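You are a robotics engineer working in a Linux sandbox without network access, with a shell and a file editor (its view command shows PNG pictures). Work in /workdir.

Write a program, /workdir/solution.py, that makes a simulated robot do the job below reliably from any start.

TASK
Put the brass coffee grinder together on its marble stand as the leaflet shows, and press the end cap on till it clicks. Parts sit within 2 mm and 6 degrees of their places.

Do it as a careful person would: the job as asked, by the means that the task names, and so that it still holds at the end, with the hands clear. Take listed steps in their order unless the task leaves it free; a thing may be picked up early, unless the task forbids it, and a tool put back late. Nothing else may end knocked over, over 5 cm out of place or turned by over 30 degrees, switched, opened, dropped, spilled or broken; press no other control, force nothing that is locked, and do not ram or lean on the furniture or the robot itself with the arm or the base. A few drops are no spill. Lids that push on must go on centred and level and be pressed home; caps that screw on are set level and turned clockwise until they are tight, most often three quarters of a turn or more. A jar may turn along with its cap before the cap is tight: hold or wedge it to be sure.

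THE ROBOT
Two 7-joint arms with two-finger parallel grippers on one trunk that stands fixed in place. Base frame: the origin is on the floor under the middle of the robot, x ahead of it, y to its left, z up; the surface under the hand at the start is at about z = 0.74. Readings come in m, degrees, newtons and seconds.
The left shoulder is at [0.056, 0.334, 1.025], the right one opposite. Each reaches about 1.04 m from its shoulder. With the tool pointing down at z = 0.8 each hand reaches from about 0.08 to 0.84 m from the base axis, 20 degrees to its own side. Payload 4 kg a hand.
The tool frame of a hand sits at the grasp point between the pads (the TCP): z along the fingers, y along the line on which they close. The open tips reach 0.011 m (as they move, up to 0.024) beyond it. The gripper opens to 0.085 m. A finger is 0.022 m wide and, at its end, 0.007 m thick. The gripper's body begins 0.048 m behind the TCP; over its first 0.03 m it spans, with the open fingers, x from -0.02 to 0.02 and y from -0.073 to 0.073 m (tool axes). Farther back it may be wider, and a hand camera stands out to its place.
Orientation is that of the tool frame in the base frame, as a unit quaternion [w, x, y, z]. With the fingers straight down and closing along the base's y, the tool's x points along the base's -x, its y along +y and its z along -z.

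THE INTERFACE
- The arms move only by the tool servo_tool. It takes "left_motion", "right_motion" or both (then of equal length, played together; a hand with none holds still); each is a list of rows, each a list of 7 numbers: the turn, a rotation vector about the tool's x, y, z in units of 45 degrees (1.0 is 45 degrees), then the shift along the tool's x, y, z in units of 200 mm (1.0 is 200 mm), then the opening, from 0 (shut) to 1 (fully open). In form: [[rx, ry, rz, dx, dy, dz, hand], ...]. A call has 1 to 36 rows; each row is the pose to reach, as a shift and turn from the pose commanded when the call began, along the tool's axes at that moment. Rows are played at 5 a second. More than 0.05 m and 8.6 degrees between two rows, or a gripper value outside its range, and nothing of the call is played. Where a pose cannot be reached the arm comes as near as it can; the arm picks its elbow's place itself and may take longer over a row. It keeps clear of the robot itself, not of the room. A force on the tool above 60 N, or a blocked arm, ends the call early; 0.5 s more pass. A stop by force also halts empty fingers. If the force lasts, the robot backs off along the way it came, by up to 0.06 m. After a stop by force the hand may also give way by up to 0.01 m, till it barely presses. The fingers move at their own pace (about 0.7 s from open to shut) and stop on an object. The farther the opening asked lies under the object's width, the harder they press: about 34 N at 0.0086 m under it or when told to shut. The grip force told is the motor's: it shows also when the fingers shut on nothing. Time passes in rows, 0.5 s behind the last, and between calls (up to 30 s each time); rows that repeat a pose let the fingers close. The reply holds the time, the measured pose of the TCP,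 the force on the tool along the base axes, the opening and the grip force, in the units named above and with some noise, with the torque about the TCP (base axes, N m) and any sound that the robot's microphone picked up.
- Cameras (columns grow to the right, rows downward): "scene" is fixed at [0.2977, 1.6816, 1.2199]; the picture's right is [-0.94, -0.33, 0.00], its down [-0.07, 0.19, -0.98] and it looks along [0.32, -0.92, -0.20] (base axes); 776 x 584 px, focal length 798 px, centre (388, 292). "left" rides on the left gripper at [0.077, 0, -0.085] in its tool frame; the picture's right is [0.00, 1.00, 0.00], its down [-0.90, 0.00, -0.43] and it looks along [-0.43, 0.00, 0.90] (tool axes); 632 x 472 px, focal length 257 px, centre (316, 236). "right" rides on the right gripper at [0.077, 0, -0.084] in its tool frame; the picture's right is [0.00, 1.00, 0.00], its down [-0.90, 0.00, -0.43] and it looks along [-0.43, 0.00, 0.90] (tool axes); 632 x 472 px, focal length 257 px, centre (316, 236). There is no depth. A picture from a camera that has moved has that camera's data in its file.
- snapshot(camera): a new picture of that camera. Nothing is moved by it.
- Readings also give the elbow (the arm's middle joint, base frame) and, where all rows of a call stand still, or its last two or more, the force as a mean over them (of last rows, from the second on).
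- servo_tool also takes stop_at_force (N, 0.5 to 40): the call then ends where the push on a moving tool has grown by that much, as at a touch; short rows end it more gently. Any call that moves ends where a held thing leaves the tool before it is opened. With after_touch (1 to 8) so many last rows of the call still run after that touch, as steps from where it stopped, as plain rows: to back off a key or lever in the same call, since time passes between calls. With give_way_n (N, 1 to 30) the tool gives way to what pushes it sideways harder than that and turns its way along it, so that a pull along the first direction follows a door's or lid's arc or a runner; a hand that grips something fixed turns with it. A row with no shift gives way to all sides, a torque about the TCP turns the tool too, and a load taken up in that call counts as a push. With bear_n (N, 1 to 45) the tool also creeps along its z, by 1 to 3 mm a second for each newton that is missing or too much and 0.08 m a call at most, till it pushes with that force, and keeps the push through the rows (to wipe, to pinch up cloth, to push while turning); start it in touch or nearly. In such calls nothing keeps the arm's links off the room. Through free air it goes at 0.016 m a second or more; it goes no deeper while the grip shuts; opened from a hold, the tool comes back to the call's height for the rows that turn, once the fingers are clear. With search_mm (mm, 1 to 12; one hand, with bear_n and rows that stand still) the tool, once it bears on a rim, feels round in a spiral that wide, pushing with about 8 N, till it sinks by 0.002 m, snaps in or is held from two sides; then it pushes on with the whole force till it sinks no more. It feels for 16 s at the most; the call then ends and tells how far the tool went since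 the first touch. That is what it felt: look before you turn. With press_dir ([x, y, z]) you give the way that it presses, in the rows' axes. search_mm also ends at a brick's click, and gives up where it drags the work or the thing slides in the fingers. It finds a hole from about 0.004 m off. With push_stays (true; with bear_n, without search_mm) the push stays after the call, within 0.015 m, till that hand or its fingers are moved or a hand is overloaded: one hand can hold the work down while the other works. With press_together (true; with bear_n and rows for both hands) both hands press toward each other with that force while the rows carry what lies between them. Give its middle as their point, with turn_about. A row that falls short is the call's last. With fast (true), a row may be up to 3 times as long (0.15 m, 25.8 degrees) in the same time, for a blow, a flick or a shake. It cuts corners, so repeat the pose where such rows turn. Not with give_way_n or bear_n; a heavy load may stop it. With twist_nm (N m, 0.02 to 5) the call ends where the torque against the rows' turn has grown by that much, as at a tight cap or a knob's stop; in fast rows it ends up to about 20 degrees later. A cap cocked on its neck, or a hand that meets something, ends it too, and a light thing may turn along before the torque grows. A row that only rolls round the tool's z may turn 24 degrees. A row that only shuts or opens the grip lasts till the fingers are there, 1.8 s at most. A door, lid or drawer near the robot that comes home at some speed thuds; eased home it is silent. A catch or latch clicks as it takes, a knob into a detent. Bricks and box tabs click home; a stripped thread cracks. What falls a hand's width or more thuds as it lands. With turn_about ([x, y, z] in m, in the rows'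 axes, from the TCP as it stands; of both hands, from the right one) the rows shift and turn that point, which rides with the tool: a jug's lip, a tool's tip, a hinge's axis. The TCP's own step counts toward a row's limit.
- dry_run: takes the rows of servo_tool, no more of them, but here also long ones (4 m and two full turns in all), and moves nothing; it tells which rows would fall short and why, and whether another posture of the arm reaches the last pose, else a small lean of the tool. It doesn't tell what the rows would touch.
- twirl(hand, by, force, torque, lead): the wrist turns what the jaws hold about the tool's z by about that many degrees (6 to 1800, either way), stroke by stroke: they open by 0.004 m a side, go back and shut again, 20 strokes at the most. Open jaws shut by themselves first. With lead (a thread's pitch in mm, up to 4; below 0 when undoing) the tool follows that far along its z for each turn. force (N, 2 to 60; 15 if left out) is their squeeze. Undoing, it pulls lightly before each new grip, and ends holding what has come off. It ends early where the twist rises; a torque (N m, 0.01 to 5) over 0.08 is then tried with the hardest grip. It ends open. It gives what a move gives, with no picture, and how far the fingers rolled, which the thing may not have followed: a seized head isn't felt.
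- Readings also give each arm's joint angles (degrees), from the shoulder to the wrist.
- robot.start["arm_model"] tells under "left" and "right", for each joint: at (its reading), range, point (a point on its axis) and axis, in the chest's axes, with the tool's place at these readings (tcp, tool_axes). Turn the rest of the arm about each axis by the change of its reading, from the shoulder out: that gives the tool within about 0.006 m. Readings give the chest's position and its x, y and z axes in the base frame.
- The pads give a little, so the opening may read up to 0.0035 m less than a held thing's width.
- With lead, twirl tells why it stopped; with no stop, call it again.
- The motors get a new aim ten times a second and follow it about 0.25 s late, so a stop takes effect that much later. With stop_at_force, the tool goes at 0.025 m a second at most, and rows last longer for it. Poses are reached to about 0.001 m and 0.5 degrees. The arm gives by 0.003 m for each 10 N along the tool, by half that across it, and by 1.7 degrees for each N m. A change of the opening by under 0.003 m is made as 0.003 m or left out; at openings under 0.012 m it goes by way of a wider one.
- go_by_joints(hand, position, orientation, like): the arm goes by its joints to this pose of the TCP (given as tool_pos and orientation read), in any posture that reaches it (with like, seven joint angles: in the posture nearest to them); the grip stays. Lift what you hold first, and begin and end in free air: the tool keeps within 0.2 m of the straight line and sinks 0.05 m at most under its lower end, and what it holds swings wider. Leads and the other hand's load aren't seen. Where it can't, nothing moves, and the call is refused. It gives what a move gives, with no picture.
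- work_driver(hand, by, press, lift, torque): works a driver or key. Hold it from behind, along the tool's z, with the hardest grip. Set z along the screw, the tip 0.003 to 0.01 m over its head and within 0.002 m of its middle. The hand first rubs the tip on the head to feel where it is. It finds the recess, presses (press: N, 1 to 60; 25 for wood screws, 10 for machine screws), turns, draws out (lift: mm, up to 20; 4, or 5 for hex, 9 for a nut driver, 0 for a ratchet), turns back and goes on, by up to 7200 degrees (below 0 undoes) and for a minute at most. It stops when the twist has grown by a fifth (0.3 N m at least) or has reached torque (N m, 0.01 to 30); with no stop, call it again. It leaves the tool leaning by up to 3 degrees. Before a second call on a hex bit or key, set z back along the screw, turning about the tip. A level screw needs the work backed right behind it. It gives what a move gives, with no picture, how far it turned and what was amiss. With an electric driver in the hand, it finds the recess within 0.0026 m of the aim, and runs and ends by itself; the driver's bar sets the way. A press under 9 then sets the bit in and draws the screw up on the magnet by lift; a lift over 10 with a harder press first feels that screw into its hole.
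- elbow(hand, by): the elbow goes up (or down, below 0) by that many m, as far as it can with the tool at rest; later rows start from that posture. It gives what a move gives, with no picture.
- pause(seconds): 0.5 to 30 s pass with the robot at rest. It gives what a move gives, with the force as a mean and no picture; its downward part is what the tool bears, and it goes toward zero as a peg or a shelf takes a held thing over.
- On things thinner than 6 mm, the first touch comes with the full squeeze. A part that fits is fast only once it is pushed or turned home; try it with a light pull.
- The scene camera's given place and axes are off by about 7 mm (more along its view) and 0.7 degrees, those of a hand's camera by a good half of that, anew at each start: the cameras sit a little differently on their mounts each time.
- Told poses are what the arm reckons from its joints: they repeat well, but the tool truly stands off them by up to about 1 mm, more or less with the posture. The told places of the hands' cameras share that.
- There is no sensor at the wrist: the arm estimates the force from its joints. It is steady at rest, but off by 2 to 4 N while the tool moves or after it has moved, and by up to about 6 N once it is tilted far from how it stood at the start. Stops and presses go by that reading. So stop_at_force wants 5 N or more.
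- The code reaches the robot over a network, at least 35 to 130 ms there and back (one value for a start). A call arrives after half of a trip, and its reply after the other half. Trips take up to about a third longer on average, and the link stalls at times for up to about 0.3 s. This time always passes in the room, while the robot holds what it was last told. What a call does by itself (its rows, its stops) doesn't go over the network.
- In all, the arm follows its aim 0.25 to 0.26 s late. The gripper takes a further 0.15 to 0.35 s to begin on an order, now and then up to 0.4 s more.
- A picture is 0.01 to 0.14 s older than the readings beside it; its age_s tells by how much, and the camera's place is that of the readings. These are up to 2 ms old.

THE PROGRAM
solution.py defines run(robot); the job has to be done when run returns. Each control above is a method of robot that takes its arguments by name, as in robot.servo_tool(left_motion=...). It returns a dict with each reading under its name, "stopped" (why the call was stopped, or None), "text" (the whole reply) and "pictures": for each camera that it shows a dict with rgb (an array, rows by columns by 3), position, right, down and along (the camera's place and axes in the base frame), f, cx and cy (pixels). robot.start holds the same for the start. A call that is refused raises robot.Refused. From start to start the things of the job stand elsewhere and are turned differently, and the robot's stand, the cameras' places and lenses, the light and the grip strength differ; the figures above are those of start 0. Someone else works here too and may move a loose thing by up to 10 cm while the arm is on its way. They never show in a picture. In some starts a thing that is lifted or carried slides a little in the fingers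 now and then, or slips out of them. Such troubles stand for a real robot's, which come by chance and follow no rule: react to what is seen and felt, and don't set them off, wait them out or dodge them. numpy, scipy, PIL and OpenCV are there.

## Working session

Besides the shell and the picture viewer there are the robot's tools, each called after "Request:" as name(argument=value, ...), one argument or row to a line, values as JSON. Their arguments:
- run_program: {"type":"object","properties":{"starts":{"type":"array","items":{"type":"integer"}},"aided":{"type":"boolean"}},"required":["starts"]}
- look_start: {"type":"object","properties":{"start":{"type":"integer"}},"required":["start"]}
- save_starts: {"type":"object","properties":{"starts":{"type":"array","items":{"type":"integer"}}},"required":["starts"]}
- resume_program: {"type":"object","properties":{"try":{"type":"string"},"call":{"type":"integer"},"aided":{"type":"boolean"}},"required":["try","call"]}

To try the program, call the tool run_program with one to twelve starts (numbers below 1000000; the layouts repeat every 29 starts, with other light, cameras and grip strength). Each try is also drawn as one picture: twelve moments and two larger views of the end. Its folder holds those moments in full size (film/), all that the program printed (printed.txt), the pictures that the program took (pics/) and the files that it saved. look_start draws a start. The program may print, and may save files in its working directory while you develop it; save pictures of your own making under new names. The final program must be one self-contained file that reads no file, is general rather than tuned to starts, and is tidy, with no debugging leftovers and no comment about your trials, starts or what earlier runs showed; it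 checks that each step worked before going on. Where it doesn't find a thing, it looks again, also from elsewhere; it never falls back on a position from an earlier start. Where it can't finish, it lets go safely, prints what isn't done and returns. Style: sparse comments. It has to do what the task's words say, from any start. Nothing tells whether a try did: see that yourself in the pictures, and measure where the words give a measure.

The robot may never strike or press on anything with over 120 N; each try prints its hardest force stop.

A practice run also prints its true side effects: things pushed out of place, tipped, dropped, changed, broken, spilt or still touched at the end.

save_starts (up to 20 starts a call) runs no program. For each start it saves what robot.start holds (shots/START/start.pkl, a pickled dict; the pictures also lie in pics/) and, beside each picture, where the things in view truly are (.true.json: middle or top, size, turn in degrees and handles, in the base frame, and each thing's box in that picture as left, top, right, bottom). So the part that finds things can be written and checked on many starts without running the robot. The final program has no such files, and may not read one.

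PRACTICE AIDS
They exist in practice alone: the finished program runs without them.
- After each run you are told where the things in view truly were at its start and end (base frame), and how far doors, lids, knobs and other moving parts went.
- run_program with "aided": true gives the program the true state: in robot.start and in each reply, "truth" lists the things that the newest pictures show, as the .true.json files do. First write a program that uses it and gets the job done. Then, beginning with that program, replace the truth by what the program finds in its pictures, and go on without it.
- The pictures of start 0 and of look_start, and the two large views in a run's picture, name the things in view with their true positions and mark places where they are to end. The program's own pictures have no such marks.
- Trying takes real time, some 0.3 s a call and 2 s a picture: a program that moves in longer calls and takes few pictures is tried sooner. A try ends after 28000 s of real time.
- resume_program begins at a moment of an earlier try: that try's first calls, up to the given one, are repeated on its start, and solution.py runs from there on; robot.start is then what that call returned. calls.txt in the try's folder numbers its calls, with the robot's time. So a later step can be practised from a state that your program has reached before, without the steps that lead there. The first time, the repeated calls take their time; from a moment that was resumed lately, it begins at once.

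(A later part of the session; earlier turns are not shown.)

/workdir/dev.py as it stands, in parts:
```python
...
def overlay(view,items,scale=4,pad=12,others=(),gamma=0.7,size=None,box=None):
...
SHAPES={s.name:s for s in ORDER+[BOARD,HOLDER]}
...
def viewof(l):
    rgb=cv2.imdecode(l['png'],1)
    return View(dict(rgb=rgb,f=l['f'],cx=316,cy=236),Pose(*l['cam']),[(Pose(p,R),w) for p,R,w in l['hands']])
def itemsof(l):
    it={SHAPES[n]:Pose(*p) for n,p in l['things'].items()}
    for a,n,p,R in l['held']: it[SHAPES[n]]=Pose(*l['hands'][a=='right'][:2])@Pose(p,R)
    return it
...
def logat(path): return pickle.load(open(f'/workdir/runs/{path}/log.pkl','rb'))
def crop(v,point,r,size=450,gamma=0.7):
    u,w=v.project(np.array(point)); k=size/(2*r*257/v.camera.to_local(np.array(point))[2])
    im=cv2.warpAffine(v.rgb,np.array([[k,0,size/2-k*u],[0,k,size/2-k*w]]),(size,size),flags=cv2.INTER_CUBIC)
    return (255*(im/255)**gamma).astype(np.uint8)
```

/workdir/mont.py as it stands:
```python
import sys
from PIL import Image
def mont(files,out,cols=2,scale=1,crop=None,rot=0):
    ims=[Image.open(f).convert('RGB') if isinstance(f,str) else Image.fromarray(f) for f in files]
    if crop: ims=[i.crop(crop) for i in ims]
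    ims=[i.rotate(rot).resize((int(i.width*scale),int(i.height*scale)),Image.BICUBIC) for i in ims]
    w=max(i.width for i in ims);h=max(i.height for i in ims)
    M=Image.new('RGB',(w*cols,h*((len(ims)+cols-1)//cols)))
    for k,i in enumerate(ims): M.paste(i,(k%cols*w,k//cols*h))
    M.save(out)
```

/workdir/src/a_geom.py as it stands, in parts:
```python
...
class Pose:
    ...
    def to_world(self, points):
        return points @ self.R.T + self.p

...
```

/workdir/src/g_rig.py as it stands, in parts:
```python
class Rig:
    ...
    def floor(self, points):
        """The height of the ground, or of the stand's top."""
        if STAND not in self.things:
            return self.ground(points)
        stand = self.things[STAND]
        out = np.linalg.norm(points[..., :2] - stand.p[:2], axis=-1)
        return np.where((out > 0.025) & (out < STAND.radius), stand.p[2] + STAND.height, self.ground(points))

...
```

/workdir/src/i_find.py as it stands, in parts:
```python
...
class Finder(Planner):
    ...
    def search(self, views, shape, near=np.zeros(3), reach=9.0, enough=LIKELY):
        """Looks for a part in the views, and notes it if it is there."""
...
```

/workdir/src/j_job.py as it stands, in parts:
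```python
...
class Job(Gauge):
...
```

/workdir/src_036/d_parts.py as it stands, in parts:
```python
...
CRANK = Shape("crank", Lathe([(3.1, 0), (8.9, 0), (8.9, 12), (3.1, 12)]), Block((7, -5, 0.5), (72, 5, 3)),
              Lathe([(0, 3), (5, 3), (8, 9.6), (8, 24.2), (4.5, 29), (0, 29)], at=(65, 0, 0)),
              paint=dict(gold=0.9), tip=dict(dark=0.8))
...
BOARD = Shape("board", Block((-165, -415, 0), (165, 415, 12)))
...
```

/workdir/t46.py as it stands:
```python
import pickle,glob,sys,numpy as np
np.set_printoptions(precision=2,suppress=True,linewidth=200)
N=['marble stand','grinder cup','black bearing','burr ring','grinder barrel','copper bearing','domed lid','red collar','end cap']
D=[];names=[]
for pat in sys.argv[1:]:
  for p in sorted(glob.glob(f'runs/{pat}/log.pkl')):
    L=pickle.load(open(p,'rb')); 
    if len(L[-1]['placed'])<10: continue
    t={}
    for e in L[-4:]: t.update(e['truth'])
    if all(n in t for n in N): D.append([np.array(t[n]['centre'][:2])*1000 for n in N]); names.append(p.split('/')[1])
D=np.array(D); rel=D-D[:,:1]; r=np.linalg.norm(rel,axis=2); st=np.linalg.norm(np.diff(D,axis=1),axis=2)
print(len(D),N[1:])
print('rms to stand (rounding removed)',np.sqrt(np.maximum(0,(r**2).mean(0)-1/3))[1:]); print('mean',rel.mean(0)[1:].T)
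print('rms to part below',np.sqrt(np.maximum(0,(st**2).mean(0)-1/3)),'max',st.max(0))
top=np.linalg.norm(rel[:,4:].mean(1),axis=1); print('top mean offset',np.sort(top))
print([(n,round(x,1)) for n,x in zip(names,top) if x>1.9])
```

Request:
run_program(
  starts=[4008,4043,4044,4045,4046,4047,4048,4049,4050,4051,4052,4053],
  aided=true,
)

```text
start 4008: the program ran to its end; ended at 583 s after 552 calls; force stops 0; side effects: none; picture: runs/038_start4008/film.png
truly, at the start (base frame, m): marble stand middle [0.509, 0.046, 0.765], turned -55.0 degrees; grinder cup middle [0.487, 0.26, 0.765], turned 43.0 degrees; black bearing middle [0.742, -0.339, 0.76], turned 62.0 degrees; burr spindle middle [0.67, -0.135, 0.827], turned -90.0 degrees; burr ring middle [0.751, 0.26, 0.764], turned 97.0 degrees; grinder barrel middle [0.493, -0.342, 0.776], turned 84.0 degrees; copper bearing middle [0.747, 0.141, 0.76], turned 101.0 degrees; domed lid middle [0.483, -0.253, 0.75], turned 57.0 degrees; red collar middle [0.627, 0.119, 0.756], turned 37.0 degrees; grinder crank middle [0.563, 0.411, 0.766], turned 38.0 degrees; end cap middle [0.706, -0.183, 0.761], turned 91.0 degrees; grinder board middle [0.685, 0.025, 0.753], turned -90.0 degrees
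truly, at the end (base frame, m): marble stand middle [0.543, 0.049, 0.767], turned -55.0 degrees; grinder cup middle [0.543, 0.049, 0.789], turned 59.0 degrees; black bearing middle [0.543, 0.048, 0.816], turned 93.0 degrees; burr ring middle [0.543, 0.049, 0.832], turned 52.0 degrees; grinder barrel middle [0.544, 0.049, 0.869], turned 55.0 degrees; copper bearing middle [0.543, 0.049, 0.902], turned 73.0 degrees; domed lid middle [0.543, 0.049, 0.916], turned 27.0 degrees; red collar middle [0.543, 0.049, 0.931], turned 37.0 degrees; grinder crank middle [0.543, 0.016, 0.948], turned -90.0 degrees; end cap middle [0.543, 0.049, 0.958], turned 135.0 degrees
truly, parts that move: brown mailer left inner wall turns from 90 (shut) to 0 (open) degrees: 0 at the start, 0 to 0 on the way, 0 at the end; brown mailer left wall top turns from 90 (shut) to 0 (open) degrees: 0 at the start, 0 to 0 on the way, 0 at the end; brown mailer left lid wing turns from 90 (shut) to 0 (open) degrees: 0 at the start, 0 to 0 on the way, 0 at the end
Trying again: the cup slipped out of the fingers
placed 10 clicked True cpu 78

start 4043: the program ran to its end; ended at 544 s after 554 calls; force stops 0; side effects: none; picture: runs/038_start4043/film.png
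truly, at the start (base frame, m): marble stand middle [0.549, 0.03, 0.767], turned -142.0 degrees; grinder cup middle [0.526, 0.221, 0.777], turned 70.0 degrees; black bearing middle [0.751, -0.121, 0.76], turned 7.0 degrees; burr spindle middle [0.67, -0.135, 0.827], turned -90.0 degrees; burr ring middle [0.754, 0.244, 0.764], turned -141.0 degrees; grinder barrel middle [0.471, -0.277, 0.762], turned -91.0 degrees; copper bearing middle [0.748, 0.109, 0.76], turned -17.0 degrees; domed lid middle [0.612, -0.29, 0.762], turned 149.0 degrees; red collar middle [0.522, 0.346, 0.756], turned -16.0 degrees; grinder crank middle [0.677, 0.375, 0.766], turned 171.0 degrees; end cap middle [0.662, -0.178, 0.761], turned -88.0 degrees; grinder board middle [0.685, 0.025, 0.753], turned -90.0 degrees
truly, at the end (base frame, m): marble stand middle [0.549, 0.03, 0.767], turned -142.0 degrees; grinder cup middle [0.55, 0.03, 0.789], turned 72.0 degrees; black bearing middle [0.549, 0.031, 0.816], turned -24.0 degrees; burr ring middle [0.549, 0.03, 0.832], turned -171.0 degrees; grinder barrel middle [0.549, 0.03, 0.869], turned -150.0 degrees; copper bearing middle [0.549, 0.03, 0.902], turned -46.0 degrees; domed lid middle [0.55, 0.031, 0.916], turned 119.0 degrees; red collar middle [0.549, 0.03, 0.931], turned -9.0 degrees; grinder crank middle [0.55, -0.002, 0.948], turned -89.0 degrees; end cap middle [0.549, 0.031, 0.958], turned -83.0 degrees
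truly, parts that move: brown mailer left inner wall turns from 90 (shut) to 0 (open) degrees: 0 at the start, 0 to 0 on the way, 0 at the end; brown mailer left wall top turns from 90 (shut) to 0 (open) degrees: 0 at the start, 0 to 0 on the way, 0 at the end
placed 10 clicked True cpu 78

start 4044: the program ran to its end; ended at 571 s after 562 calls; force stops 0; side effects: none; picture: runs/038_start4044/film.png
truly, at the start (base frame, m): marble stand middle [0.675, -0.075, 0.767], turned -90.0 degrees; grinder cup middle [0.78, 0.319, 0.777], turned 121.0 degrees; black bearing middle [0.78, -0.378, 0.76], turned 54.0 degrees; burr spindle middle [0.72, -0.235, 0.827], turned -90.0 degrees; burr ring middle [0.73, 0.143, 0.764], turned -108.0 degrees; grinder barrel middle [0.604, -0.199, 0.783], turned -13.0 degrees; copper bearing middle [0.766, 0.068, 0.76], turned 47.0 degrees; domed lid middle [0.63, -0.489, 0.762], turned 114.0 degrees; red collar middle [0.492, 0.149, 0.744], turned 101.0 degrees; grinder crank middle [0.552, -0.003, 0.762], turned -122.0 degrees; end cap middle [0.775, -0.226, 0.761], turned 54.0 degrees
truly, at the end (base frame, m): marble stand middle [0.675, -0.075, 0.767], turned -90.0 degrees; grinder cup middle [0.676, -0.075, 0.789], turned 90.0 degrees; black bearing middle [0.675, -0.075, 0.816], turned 86.0 degrees; burr ring middle [0.675, -0.076, 0.832], turned -122.0 degrees; grinder barrel middle [0.675, -0.076, 0.869], turned -29.0 degrees; copper bearing middle [0.675, -0.076, 0.902], turned 32.0 degrees; domed lid middle [0.676, -0.075, 0.916], turned 119.0 degrees; red collar middle [0.675, -0.076, 0.931], turned 127.0 degrees; grinder crank middle [0.676, -0.108, 0.947], turned -90.0 degrees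; end cap middle [0.676, -0.075, 0.958], turned 71.0 degrees
truly, parts that move: brown mailer left lid wing turns from 90 (shut) to 0 (open) degrees: 0 at the start, 0 to 0 on the way, 0 at the end; brown mailer left inner wall turns from 90 (shut) to 0 (open) degrees: 0 at the start, 0 to 0 on the way, 0 at the end
placed 10 clicked True cpu 86

start 4045: the program ran to its end; ended at 549 s after 579 calls; force stops 0; side effects: none; picture: runs/038_start4045/film.png
truly, at the start (base frame, m): marble stand middle [0.496, 0.012, 0.764], turned 56.0 degrees; grinder cup middle [0.551, 0.251, 0.777], turned 50.0 degrees; black bearing middle [0.735, -0.211, 0.76], turned 26.0 degrees; burr spindle middle [0.67, -0.185, 0.827], turned -90.0 degrees; burr ring middle [0.769, 0.106, 0.764], turned -135.0 degrees; grinder barrel middle [0.525, -0.159, 0.783], turned 26.0 degrees; copper bearing middle [0.639, 0.149, 0.76], turned 44.0 degrees; domed lid middle [0.569, -0.432, 0.762], turned -148.0 degrees; red collar middle [0.707, 0.307, 0.756], turned 28.0 degrees; grinder crank middle [0.576, 0.375, 0.766], turned 12.0 degrees; end cap middle [0.645, -0.401, 0.761], turned 67.0 degrees; grinder board middle [0.685, -0.025, 0.753], turned -90.0 degrees
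truly, at the end (base frame, m): marble stand middle [0.541, 0.016, 0.767], turned 53.0 degrees; grinder cup middle [0.541, 0.016, 0.789], turned 49.0 degrees; black bearing middle [0.541, 0.016, 0.816], turned -33.0 degrees; burr ring middle [0.541, 0.017, 0.832], turned -166.0 degrees; grinder barrel middle [0.541, 0.016, 0.869], turned 25.0 degrees; copper bearing middle [0.541, 0.016, 0.902], turned 59.0 degrees; domed lid middle [0.541, 0.017, 0.916], turned -104.0 degrees; red collar middle [0.542, 0.016, 0.931], turned -7.0 degrees; grinder crank middle [0.541, -0.016, 0.948], turned -90.0 degrees; end cap middle [0.541, 0.017, 0.958], turned 111.0 degrees
truly, parts that move: brown mailer left inner wall turns from 90 (shut) to 0 (open) degrees: 0 at the start, 0 to 0 on the way, 0 at the end; brown mailer left lid wing turns from 90 (shut) to 0 (open) degrees: 0 at the start, 0 to 0 on the way, 0 at the end
placed 10 clicked True cpu 73

start 4046: the program ran to its end; ended at 542 s after 574 calls; force stops 0; side effects: none; picture: runs/038_start4046/film.png
truly, at the start (base frame, m): marble stand middle [0.527, -0.052, 0.767], turned -118.0 degrees; grinder cup middle [0.541, 0.161, 0.777], turned -78.0 degrees; black bearing middle [0.74, -0.301, 0.76], turned -95.0 degrees; burr spindle middle [0.67, -0.135, 0.827], turned -90.0 degrees; burr ring middle [0.719, 0.222, 0.764], turned 5.0 degrees; grinder barrel middle [0.487, -0.29, 0.771], turned -110.0 degrees; copper bearing middle [0.739, 0.292, 0.76], turned -173.0 degrees; domed lid middle [0.619, -0.234, 0.762], turned 130.0 degrees; red collar middle [0.565, 0.391, 0.756], turned -141.0 degrees; grinder crank middle [0.755, 0.378, 0.766], turned 84.0 degrees; end cap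 middle [0.723, -0.21, 0.761], turned 167.0 degrees
truly, at the end (base frame, m): marble stand middle [0.54, -0.052, 0.767], turned -117.0 degrees; grinder cup middle [0.54, -0.052, 0.789], turned -91.0 degrees; black bearing middle [0.54, -0.052, 0.816], turned -46.0 degrees; burr ring middle [0.539, -0.053, 0.832], turned -24.0 degrees; grinder barrel middle [0.539, -0.053, 0.869], turned -112.0 degrees; copper bearing middle [0.54, -0.052, 0.902], turned 158.0 degrees; domed lid middle [0.541, -0.052, 0.916], turned 146.0 degrees; red collar middle [0.54, -0.052, 0.931], turned -142.0 degrees; grinder crank middle [0.54, -0.084, 0.948], turned -90.0 degrees; end cap middle [0.541, -0.051, 0.958], turned 167.0 degrees
truly, parts that move: brown mailer left inner wall turns from 90 (shut) to 0 (open) degrees: 0 at the start, 0 to 0 on the way, 0 at the end; brown mailer left wall top turns from 90 (shut) to 0 (open) degrees: 0 at the start, 0 to 0 on the way, 0 at the end; brown mailer left lid wing turns from 90 (shut) to 0 (open) degrees: 0 at the start, 0 to 0 on the way, 0 at the end
placed 10 clicked True cpu 73

start 4047: the program ran to its end; ended at 607 s after 569 calls; force stops 0; side effects: none; picture: runs/038_start4047/film.png
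truly, at the start (base frame, m): marble stand middle [0.623, 0.041, 0.767], turned 22.0 degrees; grinder cup middle [0.574, 0.318, 0.777], turned 14.0 degrees; black bearing middle [0.746, -0.263, 0.76], turned -67.0 degrees; burr spindle middle [0.67, -0.085, 0.827], turned -90.0 degrees; burr ring middle [0.764, 0.197, 0.764], turned -36.0 degrees; grinder barrel middle [0.483, -0.109, 0.771], turned 12.0 degrees; copper bearing middle [0.677, 0.313, 0.76], turned 97.0 degrees; domed lid middle [0.511, -0.184, 0.759], turned 105.0 degrees; red collar middle [0.559, 0.173, 0.756], turned -4.0 degrees; grinder crank middle [0.665, 0.405, 0.766], turned 18.0 degrees; end cap middle [0.675, -0.172, 0.761], turned -108.0 degrees; grinder board middle [0.685, 0.075, 0.753], turned -90.0 degrees
truly, at the end (base frame, m): marble stand middle [0.623, 0.041, 0.767], turned 22.0 degrees; grinder cup middle [0.623, 0.04, 0.789], turned -2.0 degrees; black bearing middle [0.622, 0.04, 0.816], turned 179.0 degrees; burr ring middle [0.621, 0.039, 0.832], turned -72.0 degrees; grinder barrel middle [0.622, 0.039, 0.869], turned 4.0 degrees; copper bearing middle [0.622, 0.04, 0.902], turned 89.0 degrees; domed lid middle [0.622, 0.04, 0.916], turned -22.0 degrees; red collar middle [0.622, 0.04, 0.931], turned -12.0 degrees; grinder crank middle [0.622, 0.007, 0.948], turned -90.0 degrees; end cap middle [0.622, 0.04, 0.958], turned -112.0 degrees
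truly, parts that move: brown mailer left inner wall turns from 90 (shut) to 0 (open) degrees: 0 at the start, 0 to 0 on the way, 0 at the end; brown mailer left wall top turns from 90 (shut) to 0 (open) degrees: 0 at the start, 0 to 0 on the way, 0 at the end; brown mailer left lid wing turns from 90 (shut) to 0 (open) degrees: 0 at the start, 0 to 0 on the way, 0 at the end
Trying again: the spindle slipped out of the fingers
placed 10 clicked True cpu 82

start 4048: the program ran to its end; ended at 644 s after 516 calls; force stops 0; side effects: none; picture: runs/038_start4048/film.png
truly, at the start (base frame, m): marble stand middle [0.54, -0.025, 0.763], turned -26.0 degrees; grinder cup middle [0.713, 0.335, 0.777], turned -64.0 degrees; black bearing middle [0.794, -0.173, 0.76], turned -156.0 degrees; burr spindle middle [0.72, -0.135, 0.827], turned -90.0 degrees; burr ring middle [0.688, 0.258, 0.764], turned -179.0 degrees; grinder barrel middle [0.544, -0.202, 0.776], turned 87.0 degrees; copper bearing middle [0.789, 0.234, 0.76], turned -34.0 degrees; domed lid middle [0.637, -0.388, 0.762], turned -166.0 degrees; red collar middle [0.519, 0.094, 0.744], turned -49.0 degrees; grinder crank middle [0.545, 0.208, 0.762], turned 147.0 degrees; end cap middle [0.698, -0.273, 0.761], turned 115.0 degrees; grinder board middle [0.735, 0.025, 0.753], turned -90.0 degrees
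truly, at the end (base frame, m): marble stand middle [0.499, -0.024, 0.755], turned -24.0 degrees; grinder cup middle [0.499, -0.025, 0.777], turned -110.0 degrees; black bearing middle [0.499, -0.025, 0.804], turned -94.0 degrees; burr spindle middle [0.5, -0.024, 0.872], turned -89.0 degrees; burr ring middle [0.5, -0.024, 0.82], turned 151.0 degrees; grinder barrel middle [0.5, -0.024, 0.857], turned 74.0 degrees; copper bearing middle [0.499, -0.024, 0.89], turned -91.0 degrees; domed lid middle [0.5, -0.024, 0.904], turned -151.0 degrees; red collar middle [0.5, -0.024, 0.919], turned -34.0 degrees; grinder crank middle [0.568, 0.167, 0.755], turned -131.0 degrees; end cap middle [0.698, -0.273, 0.761], turned 115.0 degrees; grinder board middle [0.735, 0.025, 0.753], turned -90.0 degrees; green enamel tin middle [0.545, 0.1, 0.559], turned -90.0 degrees
truly, parts that move: brown mailer left inner wall turns from 90 (shut) to 0 (open) degrees: 0 at the start, 0 to 0 on the way, 0 at the end
Trying again: the spindle has slid in the fingers
Trying again: there is no place to put the spindle down
Trying again: there is no place to put the spindle down
Trying again: the crank slipped out of the fingers
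Trying again: the crank slipped out of the fingers
Trying again: neither hand can get there
Trying again: neither hand can get there
Trying again: neither hand can get there
Trying again: neither hand can get there
Trying again: neither hand can get there
Trying again: neither hand can get there
Trying again: neither hand can get there
Trying again: neither hand can get there
Trying again: neither hand can get there
Trying again: neither hand can get there
<run_path>.Trouble: the crank could not be fitted
placed 8 clicked False cpu 212

start 4049: the program ran to its end; ended at 571 s after 641 calls; force stops 0; side effects: none; picture: runs/038_start4049/film.png
truly, at the start (base frame, m): marble stand middle [0.572, -0.106, 0.767], turned 34.0 degrees; grinder cup middle [0.665, 0.26, 0.777], turned -17.0 degrees; black bearing middle [0.647, -0.435, 0.76], turned 69.0 degrees; burr spindle middle [0.67, -0.235, 0.827], turned -90.0 degrees; burr ring middle [0.741, 0.122, 0.764], turned 39.0 degrees; grinder barrel middle [0.495, -0.234, 0.771], turned -9.0 degrees; copper bearing middle [0.65, 0.034, 0.76], turned 26.0 degrees; domed lid middle [0.484, -0.391, 0.75], turned 179.0 degrees; red collar middle [0.567, 0.139, 0.756], turned 73.0 degrees; grinder crank middle [0.531, 0.271, 0.766], turned 151.0 degrees; end cap middle [0.741, -0.456, 0.761], turned 78.0 degrees; grinder board middle [0.685, -0.075, 0.753], turned -90.0 degrees
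truly, at the end (base frame, m): marble stand middle [0.572, -0.106, 0.767], turned 34.0 degrees; grinder cup middle [0.573, -0.107, 0.789], turned -32.0 degrees; black bearing middle [0.572, -0.108, 0.816], turned 84.0 degrees; burr ring middle [0.572, -0.107, 0.832], turned 28.0 degrees; grinder barrel middle [0.573, -0.107, 0.869], turned -26.0 degrees; copper bearing middle [0.572, -0.108, 0.902], turned 38.0 degrees; domed lid middle [0.573, -0.107, 0.916], turned 147.0 degrees; red collar middle [0.572, -0.107, 0.931], turned 71.0 degrees; grinder crank middle [0.573, -0.14, 0.948], turned -88.0 degrees; end cap middle [0.573, -0.108, 0.958], turned 137.0 degrees
truly, parts that move: brown mailer left inner wall turns from 90 (shut) to 0 (open) degrees: 0 at the start, 0 to 0 on the way, 0 at the end; brown mailer left lid wing turns from 90 (shut) to 0 (open) degrees: 0 at the start, 0 to 0 on the way, 0 at the end; brown mailer left back ear turns from 90 (shut) to 0 (open) degrees: 0 at the start, 0 to 0 on the way, 0 at the end
Trying again: the fingers did not close on the end cap
placed 10 clicked True cpu 74

start 4050: the program ran to its end; ended at 534 s after 560 calls; force stops 0; side effects: none; picture: runs/038_start4050/film.png
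truly, at the start (base frame, m): marble stand middle [0.484, -0.105, 0.763], turned 108.0 degrees; grinder cup middle [0.65, 0.27, 0.777], turned -149.0 degrees; black bearing middle [0.653, -0.421, 0.76], turned 11.0 degrees; burr spindle middle [0.67, -0.285, 0.827], turned -90.0 degrees; burr ring middle [0.651, -0.02, 0.764], turned 43.0 degrees; grinder barrel middle [0.604, -0.582, 0.762], turned 180.0 degrees; copper bearing middle [0.646, 0.071, 0.76], turned 77.0 degrees; domed lid middle [0.611, -0.23, 0.762], turned -6.0 degrees; red collar middle [0.668, 0.178, 0.756], turned 170.0 degrees; grinder crank middle [0.521, 0.084, 0.766], turned -73.0 degrees; end cap middle [0.748, -0.345, 0.761], turned -8.0 degrees; grinder board middle [0.685, -0.125, 0.753], turned -90.0 degrees
truly, at the end (base frame, m): marble stand middle [0.453, -0.103, 0.755], turned 108.0 degrees; grinder cup middle [0.453, -0.103, 0.777], turned -178.0 degrees; black bearing middle [0.453, -0.103, 0.804], turned 60.0 degrees; burr ring middle [0.453, -0.103, 0.82], turned 15.0 degrees; grinder barrel middle [0.453, -0.103, 0.857], turned -12.0 degrees; copper bearing middle [0.453, -0.103, 0.89], turned 93.0 degrees; domed lid middle [0.453, -0.104, 0.904], turned -4.0 degrees; red collar middle [0.453, -0.103, 0.919], turned 159.0 degrees; grinder crank middle [0.454, -0.136, 0.936], turned -88.0 degrees; end cap middle [0.453, -0.103, 0.946], turned -23.0 degrees
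truly, parts that move: brown mailer left lid wing turns from 90 (shut) to 0 (open) degrees: 0 at the start, 0 to 0 on the way, 0 at the end; brown mailer left inner wall turns from 90 (shut) to 0 (open) degrees: 0 at the start, 0 to 0 on the way, 0 at the end
placed 10 clicked True cpu 83

start 4051: the program ran to its end; ended at 535 s after 564 calls; force stops 0; side effects: none; picture: runs/038_start4051/film.png
truly, at the start (base frame, m): marble stand middle [0.572, -0.058, 0.767], turned -64.0 degrees; grinder cup middle [0.532, 0.252, 0.777], turned 127.0 degrees; black bearing middle [0.755, -0.22, 0.76], turned 103.0 degrees; burr spindle middle [0.67, -0.235, 0.827], turned -90.0 degrees; burr ring middle [0.638, 0.163, 0.764], turned 125.0 degrees; grinder barrel middle [0.525, -0.244, 0.783], turned -23.0 degrees; copper bearing middle [0.744, 0.104, 0.76], turned 50.0 degrees; domed lid middle [0.538, -0.378, 0.762], turned -66.0 degrees; red collar middle [0.553, 0.186, 0.756], turned -107.0 degrees; grinder crank middle [0.496, 0.163, 0.754], turned 61.0 degrees; end cap middle [0.713, -0.415, 0.761], turned -81.0 degrees; grinder board middle [0.685, -0.075, 0.753], turned -90.0 degrees
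truly, at the end (base frame, m): marble stand middle [0.572, -0.058, 0.767], turned -64.0 degrees; grinder cup middle [0.572, -0.057, 0.789], turned 127.0 degrees; black bearing middle [0.572, -0.058, 0.816], turned 149.0 degrees; burr ring middle [0.571, -0.058, 0.832], turned 124.0 degrees; grinder barrel middle [0.571, -0.059, 0.869], turned -36.0 degrees; copper bearing middle [0.572, -0.058, 0.902], turned 18.0 degrees; domed lid middle [0.572, -0.058, 0.916], turned -112.0 degrees; red collar middle [0.572, -0.058, 0.931], turned -95.0 degrees; grinder crank middle [0.572, -0.091, 0.947], turned -90.0 degrees; end cap middle [0.572, -0.058, 0.958], turned -65.0 degrees
truly, parts that move: brown mailer left inner wall turns from 90 (shut) to 0 (open) degrees: 0 at the start, 0 to 0 on the way, 0 at the end; brown mailer left lid wing turns from 90 (shut) to 0 (open) degrees: 0 at the start, 0 to 0 on the way, 0 at the end; brown mailer tuck flap turns from 90 (shut) to 0 (open) degrees: -0 at the start, -0 to -0 on the way, -0 at the end
placed 10 clicked True cpu 86

start 4052: the program ran to its end; ended at 580 s after 553 calls; force stops 0; side effects: none; picture: runs/038_start4052/film.png
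truly, at the start (base frame, m): marble stand middle [0.631, 0.031, 0.767], turned 101.0 degrees; grinder cup middle [0.583, 0.455, 0.777], turned 107.0 degrees; black bearing middle [0.759, -0.149, 0.76], turned -46.0 degrees; burr spindle middle [0.67, -0.085, 0.827], turned -90.0 degrees; burr ring middle [0.735, 0.348, 0.764], turned 123.0 degrees; grinder barrel middle [0.47, 0.07, 0.763], turned 96.0 degrees; copper bearing middle [0.734, 0.245, 0.76], turned 134.0 degrees; domed lid middle [0.512, -0.29, 0.76], turned -114.0 degrees; red collar middle [0.555, 0.234, 0.756], turned 75.0 degrees; grinder crank middle [0.552, 0.369, 0.766], turned 3.0 degrees; end cap middle [0.733, -0.321, 0.761], turned 21.0 degrees; grinder board middle [0.685, 0.075, 0.753], turned -90.0 degrees
truly, at the end (base frame, m): marble stand middle [0.631, 0.031, 0.767], turned 101.0 degrees; grinder cup middle [0.632, 0.031, 0.789], turned 75.0 degrees; black bearing middle [0.632, 0.03, 0.816], turned -15.0 degrees; burr ring middle [0.631, 0.031, 0.832], turned 108.0 degrees; grinder barrel middle [0.631, 0.032, 0.869], turned -120.0 degrees; copper bearing middle [0.632, 0.031, 0.902], turned 120.0 degrees; domed lid middle [0.632, 0.031, 0.916], turned -162.0 degrees; red collar middle [0.632, 0.031, 0.931], turned 98.0 degrees; grinder crank middle [0.633, -0.002, 0.948], turned -89.0 degrees; end cap middle [0.632, 0.031, 0.958], turned 21.0 degrees
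truly, parts that move: brown mailer left inner wall turns from 90 (shut) to 0 (open) degrees: 0 at the start, 0 to 0 on the way, 0 at the end; brown mailer left wall top turns from 90 (shut) to 0 (open) degrees: 0 at the start, 0 to 0 on the way, 0 at the end; brown mailer left lid wing turns from 90 (shut) to 0 (open) degrees: 0 at the start, 0 to 0 on the way, 0 at the end
placed 10 clicked True cpu 75

start 4053: the program ran to its end; ended at 577 s after 567 calls; force stops 0; side effects: none; picture: runs/038_start4053/film.png
truly, at the start (base frame, m): marble stand middle [0.499, 0.129, 0.764], turned 49.0 degrees; grinder cup middle [0.558, 0.446, 0.777], turned 139.0 degrees; black bearing middle [0.73, -0.277, 0.76], turned -145.0 degrees; burr spindle middle [0.67, -0.085, 0.827], turned -90.0 degrees; burr ring middle [0.681, 0.269, 0.764], turned -162.0 degrees; grinder barrel middle [0.524, -0.083, 0.783], turned -10.0 degrees; copper bearing middle [0.739, 0.177, 0.76], turned -10.0 degrees; domed lid middle [0.572, -0.18, 0.762], turned 47.0 degrees; red collar middle [0.447, 0.337, 0.744], turned 28.0 degrees; grinder crank middle [0.685, 0.407, 0.766], turned -5.0 degrees; end cap middle [0.638, -0.234, 0.761], turned 179.0 degrees; grinder board middle [0.685, 0.075, 0.753], turned -90.0 degrees
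truly, at the end (base frame, m): marble stand middle [0.537, 0.13, 0.767], turned 44.0 degrees; grinder cup middle [0.537, 0.13, 0.789], turned 124.0 degrees; black bearing middle [0.536, 0.129, 0.816], turned -123.0 degrees; burr ring middle [0.537, 0.13, 0.832], turned 163.0 degrees; grinder barrel middle [0.537, 0.13, 0.869], turned -30.0 degrees; copper bearing middle [0.537, 0.129, 0.902], turned -47.0 degrees; domed lid middle [0.536, 0.13, 0.916], turned 41.0 degrees; red collar middle [0.537, 0.13, 0.931], turned 2.0 degrees; grinder crank middle [0.538, 0.097, 0.948], turned -88.0 degrees; end cap middle [0.537, 0.13, 0.958], turned 149.0 degrees
truly, parts that move: brown mailer left inner wall turns from 90 (shut) to 0 (open) degrees: 0 at the start, 0 to 0 on the way, 0 at the end; brown mailer left wall top turns from 90 (shut) to 0 (open) degrees: 0 at the start, 0 to 0 on the way, 0 at the end; brown mailer left lid wing turns from 90 (shut) to 0 (open) degrees: 0 at the start, 0 to 0 on the way, 0 at the end
Trying again: the black bearing slipped out of the fingers
Trying again: the spindle has slid in the fingers
Trying again: there is no place to put the spindle down
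Trying again: there is no place to put the spindle down
Trying again: the lid slipped out of the fingers
placed 10 clicked True cpu 82
```

```bash
cd /workdir && export OMP_NUM_THREADS=1 && python summ.py '038_*' | cut -c1-420; python t46.py '038_*' | tail -4;  sed -n '/===== spindle/,/===== burr ring/p' runs/038_start4048/notes.txt | grep -v ' push ' | cut -c1-200 | head -30; echo; sed -n '/===== crank/,$p' runs/038_start4048/notes.txt | cut -c1-220 | head -50; echo; sed -n '/===== spindle/,/===== burr ring/p' runs/038_start4053/notes.txt | grep -v ' push ' | cut -c1-200 | head -20
```

```text
start4008 |cup drag L30 !slip L30 a2>1 |blac R30 a2>2 |spin R60 a2>8 P15/N >-1 |burr L45 a2>1 |barr R60 a2>1 |copp L30 a5>2 |lid R0 a5>-0 |red L30 a2>1 |cran L30 !ref a2>0 yaw-90 yaw-90 |end R0 a3>0 P8/18.5N >-1 yaw-90
start4043 |cup L30 a2>1 |blac L45 a2>2 |spin L60 a2>8 P14/30.6N >-1 |burr L45 a2>1 |barr R90 a3>2 |copp L30 a5>3 |lid R0 a6>0 |red L30 a3>0 |cran L0 a2>-1 yaw-90 yaw-90 |end R0 a3>-0 P11/23.9N >-5 yaw-89
start4044 |cup L30 a2>-0 |blac R30 a3>2 |spin R60 a3>8 P16/33.6N >-0 |burr L45 a2>0 |barr R60 a2>1 |copp L30 a6>2 |lid R15 R15 a5>2 |red L30 a3>-0 |cran L30 a3>1 yaw-91 yaw-91 |end R15 a2>1 P10/23.1N >-1 yaw-90
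start4045 |cup drag L30 a2>1 |blac R0 a2>2 |spin R60 a3>8 P20/46.4N >-1 |burr L45 a2>1 |barr R60 a3>3 P10/25.5N >0 |copp L30 a4>3 |lid R0 a5>-0 |red L30 a2>1 |cran L15 a3>1 yaw-90 yaw-90 |end R0 a3>2 P9/23.3N >0 yaw-90
start4046 |cup drag L30 a2>0 |blac R30 a3>2 |spin R60 a3>8 P12/30.7N >-0 |burr L45 a2>1 |barr R60 a2>1 |copp L30 a5>4 P2/3.4N >0 |lid R0 a5>0 |red L30 a3>0 |cran L45 !ref a2>-0 yaw-90 yaw-90 |end R0 a3>0 P7/22.1N >-1 yaw-90
start4047 |cup L30 a2>1 |blac R0 a2>2 |spin L60 !slip L90 a3>2 P9/21.8N >-1 yaw-80 |burr L45 a2>1 |barr R60 e1 e2 e3 e4 e5 a2>1 |copp L30 a5>4 P1/N >1 |lid R15 !ref a5>1 |red L30 a2>-0 |cran L0 e1 a2>1 yaw-82 yaw-82 aim yaw-89 |end R15 a3>1 P7/18.4N >-1 yaw-90
start4048 |cup drag L30 a2>0 |blac R30 a2>2 |spin R60 !the spindle has slid in the fingers !there is no place to put the spindle down !there is no place to put the spindle down a3>7 P9/19.1N >-1 |burr L45 a2>0 |barr R60 a3>0 |copp L30 a5>3 |lid R0 a5>-0 |red L30 a2>0 |cran L30 !slip *L90 handover !slip !neither hand can get there !neither hand can get there !neither hand can get there !neither hand can get there !nei
start4049 |cup L30 a2>2 P10/21.4N >-1 |blac R30 a2>2 |spin R60 a3>8 P13/28.3N >-0 |burr L45 e1 a2>3 P10/15.9N >-2 |barr R60 a3>1 |copp L30 a6>4 P5/6.8N >1 |lid R0 a5>-0 |red L30 a2>1 |cran L30 !ref a2>2 yaw-87 yaw-87 aim yaw-89 |end R0 !grasp R0 R30 a3>1 P9/25.4N >-0 yaw-88
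start4050 |cup drag L30 a2>2 |blac R30 a3>2 |spin R60 a2>10 P13/31.4N >-1 |burr L45 a3>1 |barr R45 a3>1 |copp L30 L30 a4>3 |lid R0 a4>-0 |red L30 a3>2 |cran L30 a3>3 P8/21.1N >-1 yaw-88 yaw-88 |end R0 a2>0 P4/15.9N >-2 yaw-88
start4051 |cup L30 a3>1 |blac R30 a2>1 |spin R60 a3>10 P20/49.4N >-1 |burr L45 a3>2 |barr R60 e1 e2 e3 a2>1 |copp L30 a5>3 |lid R0 a4>0 |red L30 a3>0 |cran L30 !ref a2>-0 yaw-91 yaw-91 |end R0 a2>0 P10/25.5N >-1 yaw-90
start4052 |cup L30 a2>1 |blac R30 a2>2 |spin R60 a2>8 P21/39.5N >-1 |burr L45 a3>1 |barr L75 a3>1 |copp L30 a4>3 |lid R30 a4>0 |red L30 a3>1 |cran L0 a2>1 yaw-89 yaw-89 |end R15 a3>1 P12/28.5N >-1 yaw-89
start4053 |cup drag L30 a2>1 |blac R0 !slip R30 a3>2 |spin R60 !the spindle has slid in the fingers !there is no place to put the spindle down !there is no place to put the spindle down a3>6 P12/20.6N >-2 yaw-83 |burr L45 a3>-0 |barr R60 a2>1 |copp L30 a5>3 |lid R15 !slip R15 a4>1 |red L30 a2>0 |cran L15 a2>0 yaw-83 yaw-83 aim yaw-88 |end R15 a2>1 P6/15.2N >-1 yaw-88
 [-0.09 -0.45 -0.36 -0.45 -0.45 -0.09 -0.27  0.  ]]
rms to part below [0.55 0.82 0.97 0.46 0.82 0.82 0.76 0.7 ] max [1.41 1.41 1.41 1.   1.41 1.41 1.41 1.41]
top mean offset [0.2  0.2  0.2  0.28 0.28 0.45 0.45 0.72 0.82 1.52 1.56]
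[]
[114 158s] ===== spindle
[114 158s] POSE spindle tilt 0 true 0 [ 0.6  0.6 -1. ]
[114 158s] plan spindle right True 60 [-20.  72. -25.  47. -36.  78. -69.]
[118 165s] confirm spindle 0.7 [-0.8  2.8  0. ] 0
[123 171s] hold 0.26 [3.4 0.2 5.2] [-0.1  1.4  0.1]
[123 171s]   wide 0.57 [  0.   -4.8 -33.4] 4.67287933576475
[123 171s] TROUBLE the spindle has slid in the fingers
[123 171s] TROUBLE there is no place to put the spindle down
[123 171s] TROUBLE there is no place to put the spindle down
[127 186s] hold 0.58 [ 1.1 -0.8  2. ] [ 0.2 -1.6 -0.3]
[129 186s]   watch 0.36 [0. 0. 0.]
[135 190s]   watch 0.33 [0. 0. 0.]
[135 190s]   mouth [0.7 0.3 0. ] 0.47 [ 0.  -0.1 -0. ]
[135 190s]   mouth [-0.7 -1.  -0.3] 0.5 [ 0.1 -0.1 -0. ]
[135 190s]   held 0.55 [-0.  -1.6  0.7]
[135 190s] align black bearing [-0.5 -1.3  7.2] 0.6
[139 192s]   moved [0.4 0.1 0.1]
[141 192s]   watch 0.33 [0. 0. 0.]
[141 192s]   mouth [ 0.3 -0.   0.3] 0.47 [ 0.1  0.  -0. ]
[141 192s]   mouth [-0.7 -1.  -0.3] 0.49 [ 0.  -0.1 -0. ]
[141 192s]   held 0.61 [-0.  -0.1  0.2]
[141 192s] align black bearing [ 0.4 -0.8  4. ] 0.2
[143 194s]   moved [ 0.3 -0.2 -0.4]
[145 194s]   watch 0.33 [0. 0. 0.]
[145 194s]   mouth [ 0.7  0.3 -0.3] 0.47 [-0.1 -0.1 -0. ]
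[145 194s]   mouth [-0.7 -1.  -0.3] 0.48 [ 0.1 -0.2 -0. ]
[145 194s]   held 0.59 [-0.   0.3 -0.2]
[145 194s] align black bearing [0.9 1.  4. ] 0.8
[149 197s]   moved [ 0.1 -0.6 -0.7]
[151 199s] entered 0 -4.9 [ 0.4  0.1 -0. ]

[446 435s] ===== crank
[446 435s] POSE crank tilt 12 true 11 [ 0.3  0.2 -0.1]
[446 435s] plan crank left True 30 [ 11.  58. -25.  58.  28.  86.  12.]
[449 442s] confirm crank 0.98 [-1.6  1.3 -1.5] 11
[457 449s] hold 0.61 [-0.6  0.2  0.7] [-0.3  0.2  0.3]
[459 454s]   reply go_by_joints stopped (left hand): the held thing left the tool; the commanded pose is now the measured one []
[460 456s] TROUBLE the crank slipped out of the fingers
[465 466s] search crank [(0.72, [561, 157, 760]), (0.87, [562, 154, 751])]
[465 466s] POSE crank tilt 94 true 90 [ 1.7 -0.9 -4.4]
[465 466s] plan crank left False 90 [   2.   39.  -25.   99.   20.   41. -131.]
[468 481s] confirm crank 1.09 [-1.   1.9  7.1] 90
[473 488s] hold 0.57 [ 0.8  0.5 -0.3] [-0.7  0.1 -0.7]
[473 488s] handover left 30 [-26.  81. -55. 101. -73.  74. -33.] [-34.  93. -55.  81. -54.  83. -79.]
[474 497s]   reply servo_tool stopped in row 3 (left hand): the held thing left the tool; the commanded pose is now the measured one [("left joints allow a turn about the tool's z of", [350.0, -110.0])]
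[475 499s] TROUBLE the crank slipped out of the fingers
[480 506s] search crank [(0.68, [571, 171, 761]), (0.84, [569, 168, 750])]
[480 506s] POSE crank tilt 93 true 87 [ 1.5  1.1 -5.1]
[480 506s] TROUBLE neither hand can get there
[484 521s] search crank [(0.62, [571, 172, 763]), (0.77, [570, 167, 751])]
[484 521s] POSE crank tilt 93 true 87 [ 2.1  0.5 -4.3]
[484 521s] TROUBLE neither hand can get there
[488 535s] search crank [(0.64, [571, 173, 762]), (0.72, [570, 168, 750])]
[488 535s] POSE crank tilt 94 true 87 [ 2.2  1.2 -4.5]
[488 535s] TROUBLE neither hand can get there
[492 551s] search crank [(0.62, [571, 173, 763]), (0.77, [570, 168, 750])]
[492 551s] POSE crank tilt 92 true 87 [ 2.5  0.8 -4.7]
[492 551s] TROUBLE neither hand can get there
[496 565s] search crank [(0.64, [571, 173, 762]), (0.75, [570, 168, 749])]
[496 565s] POSE crank tilt 93 true 87 [ 2.1  1.3 -5.8]
[496 565s] TROUBLE neither hand can get there
[500 581s] search crank [(0.63, [571, 172, 762]), (0.75, [571, 168, 749])]
[500 581s] POSE crank tilt 93 true 87 [ 2.7  0.6 -6.1]
[500 581s] TROUBLE neither hand can get there
[504 598s] search crank [(0.62, [571, 172, 762]), (0.77, [570, 168, 750])]
[504 598s] POSE crank tilt 92 true 87 [ 2.2  0.9 -5. ]
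[504 598s] TROUBLE neither hand can get there
[508 612s] search crank [(0.63, [571, 173, 762]), (0.76, [570, 168, 750])]
[508 612s] POSE crank tilt 93 true 87 [ 2.2  1.1 -4.5]
[508 612s] TROUBLE neither hand can get there
[512 628s] search crank [(0.61, [571, 173, 762]), (0.76, [570, 168, 750])]
[512 628s] POSE crank tilt 92 true 87 [ 2.4  1.  -5.4]
[512 628s] TROUBLE neither hand can get there
[516 644s] search crank [(0.64, [571, 172, 762]), (0.77, [570, 168, 750])]
[516 644s] POSE crank tilt 93 true 87 [ 2.2  0.7 -4.7]
[516 644s] TROUBLE neither hand can get there
[516 644s] TROUBLE the crank could not be fitted
[516 644s] Traceback (most recent call last):
  File "solution.py", line 2246, in run
    job.work()
    ~~~~~~~~^^

[132 179s] ===== spindle
[132 179s] POSE spindle tilt 0 true 0 [ 0.5  0.9 -1. ]
[132 179s] plan spindle right True 60 [-12.  76. -25.  35. -32.  91. -68.]
[137 185s] confirm spindle 0.71 [-1.1  1.8  0. ] 0
[142 191s] hold 0.23 [ 6.3 -0.3 -8.6] [ 0.   6.4 -0.1]
[142 191s]   wide 0.6 [  0.6  -1.  -41. ] 2.4340495506365722
[142 191s] TROUBLE the spindle has slid in the fingers
[142 191s] TROUBLE there is no place to put the spindle down
[142 191s] TROUBLE there is no place to put the spindle down
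[146 202s] hold 0.57 [  8.9  -0.3 -20.5] [ 0.   9.1 -0.2]
[148 202s]   watch 0.32 [0. 0. 0.]
[154 206s]   watch 0.32 [0. 0. 0.]
[154 206s]   mouth [-8.  -8.  -3.7] 0.0 [-2. -2.  0.]
[154 206s]   mouth [-1.3 -0.3 -0.7] 0.5 [ 0.3  0.1 -0. ]
[154 206s]   held 0.47 [-0.1 -2.  -0.2]
[154 206s] align black bearing [ 0.9 -1.5  6.9] 0.6
[158 208s]   moved [ 0.6  0.4 -0.6]
[160 208s]   watch 0.32 [0. 0. 0.]
[160 208s]   mouth [-8.  -8.  -3.7] 0.0 [-2. -2.  0.]
[160 208s]   mouth [-1.3 -0.3 -0.7] 0.5 [ 0.3  0.1 -0. ]
```

View /workdir/runs/038_start4048/film.png

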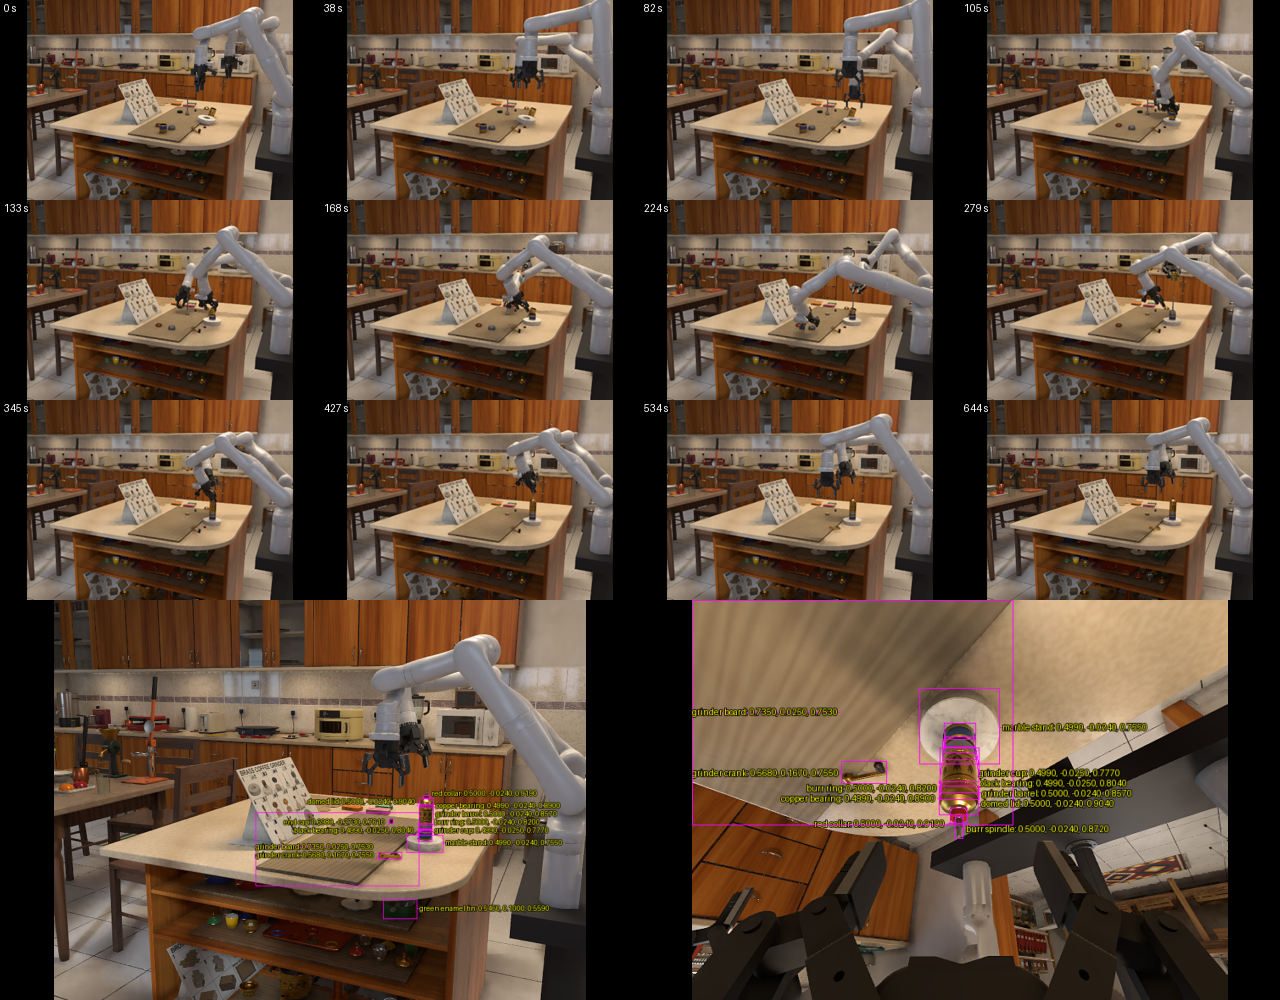

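```bash
cd /workdir && export OMP_NUM_THREADS=1 && cat > t61.py <<'E'
from dev import *
log=logat('038_start4048')
L=[l for l in log if 475<l['n']<=485]
j=Job.__new__(Job); j.things=itemsof(L[0]); j.last_seen={CRANK:np.zeros(3)}; j.dropped={CRANK}; j.placed=[SHAPES[n] for n in L[-1]['placed']]; j.clutter=np.zeros((1,3))
j.note=lambda *a: print(*a)
print([l['n'] for l in L], L[0]['truth'].get('grinder crank'), j.things[BOARD].p)
V=[viewof(l) for l in L[:2]]
j.search(V,CRANK,np.array([0.57,0.17,0.8]),0.16,0.7)
P=j.things[CRANK]; print(P.p,P.R); h=P.to_world(CRANK.hull); print('pen',(h[:,2]-j.floor(h)).min(), h[:,2].min())
ims=[]
for v in V:
    ims+= [overlay(v,[(CRANK,P)],size=560,pad=25), crop(v,P.to_world(CRANK.middle),0.06,560)]
H=np.zeros((1120,1120,3),np.uint8)
for k,im in enumerate(ims): H[560*(k//2):560*(k//2)+im.shape[0],560*(k%2):560*(k%2)+im.shape[1]]=im[:560,:560]
cv2.imwrite('pics/t61.png',H[...,::-1])
E
python t61.py
```

```text
[478, 480, 482, 484] {'name': 'grinder crank', 'centre': [0.568, 0.167, 0.755], 'size': [0.082, 0.018, 0.029], 'yaw': -131.0, 'tilt': 87, 'foot_top_z': [0.737, 0.773]} [0.73 0.03 0.74]
search crank [(0.68, array([0.57, 0.17, 0.76])), (0.84, array([0.57, 0.17, 0.75]))]
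[0.58 0.2  0.75] [[-0.66 -0.02  0.75]
 [-0.75  0.07 -0.66]
 [-0.04 -1.   -0.06]]
pen -0.00951952454664029 0.7399990409835401
```

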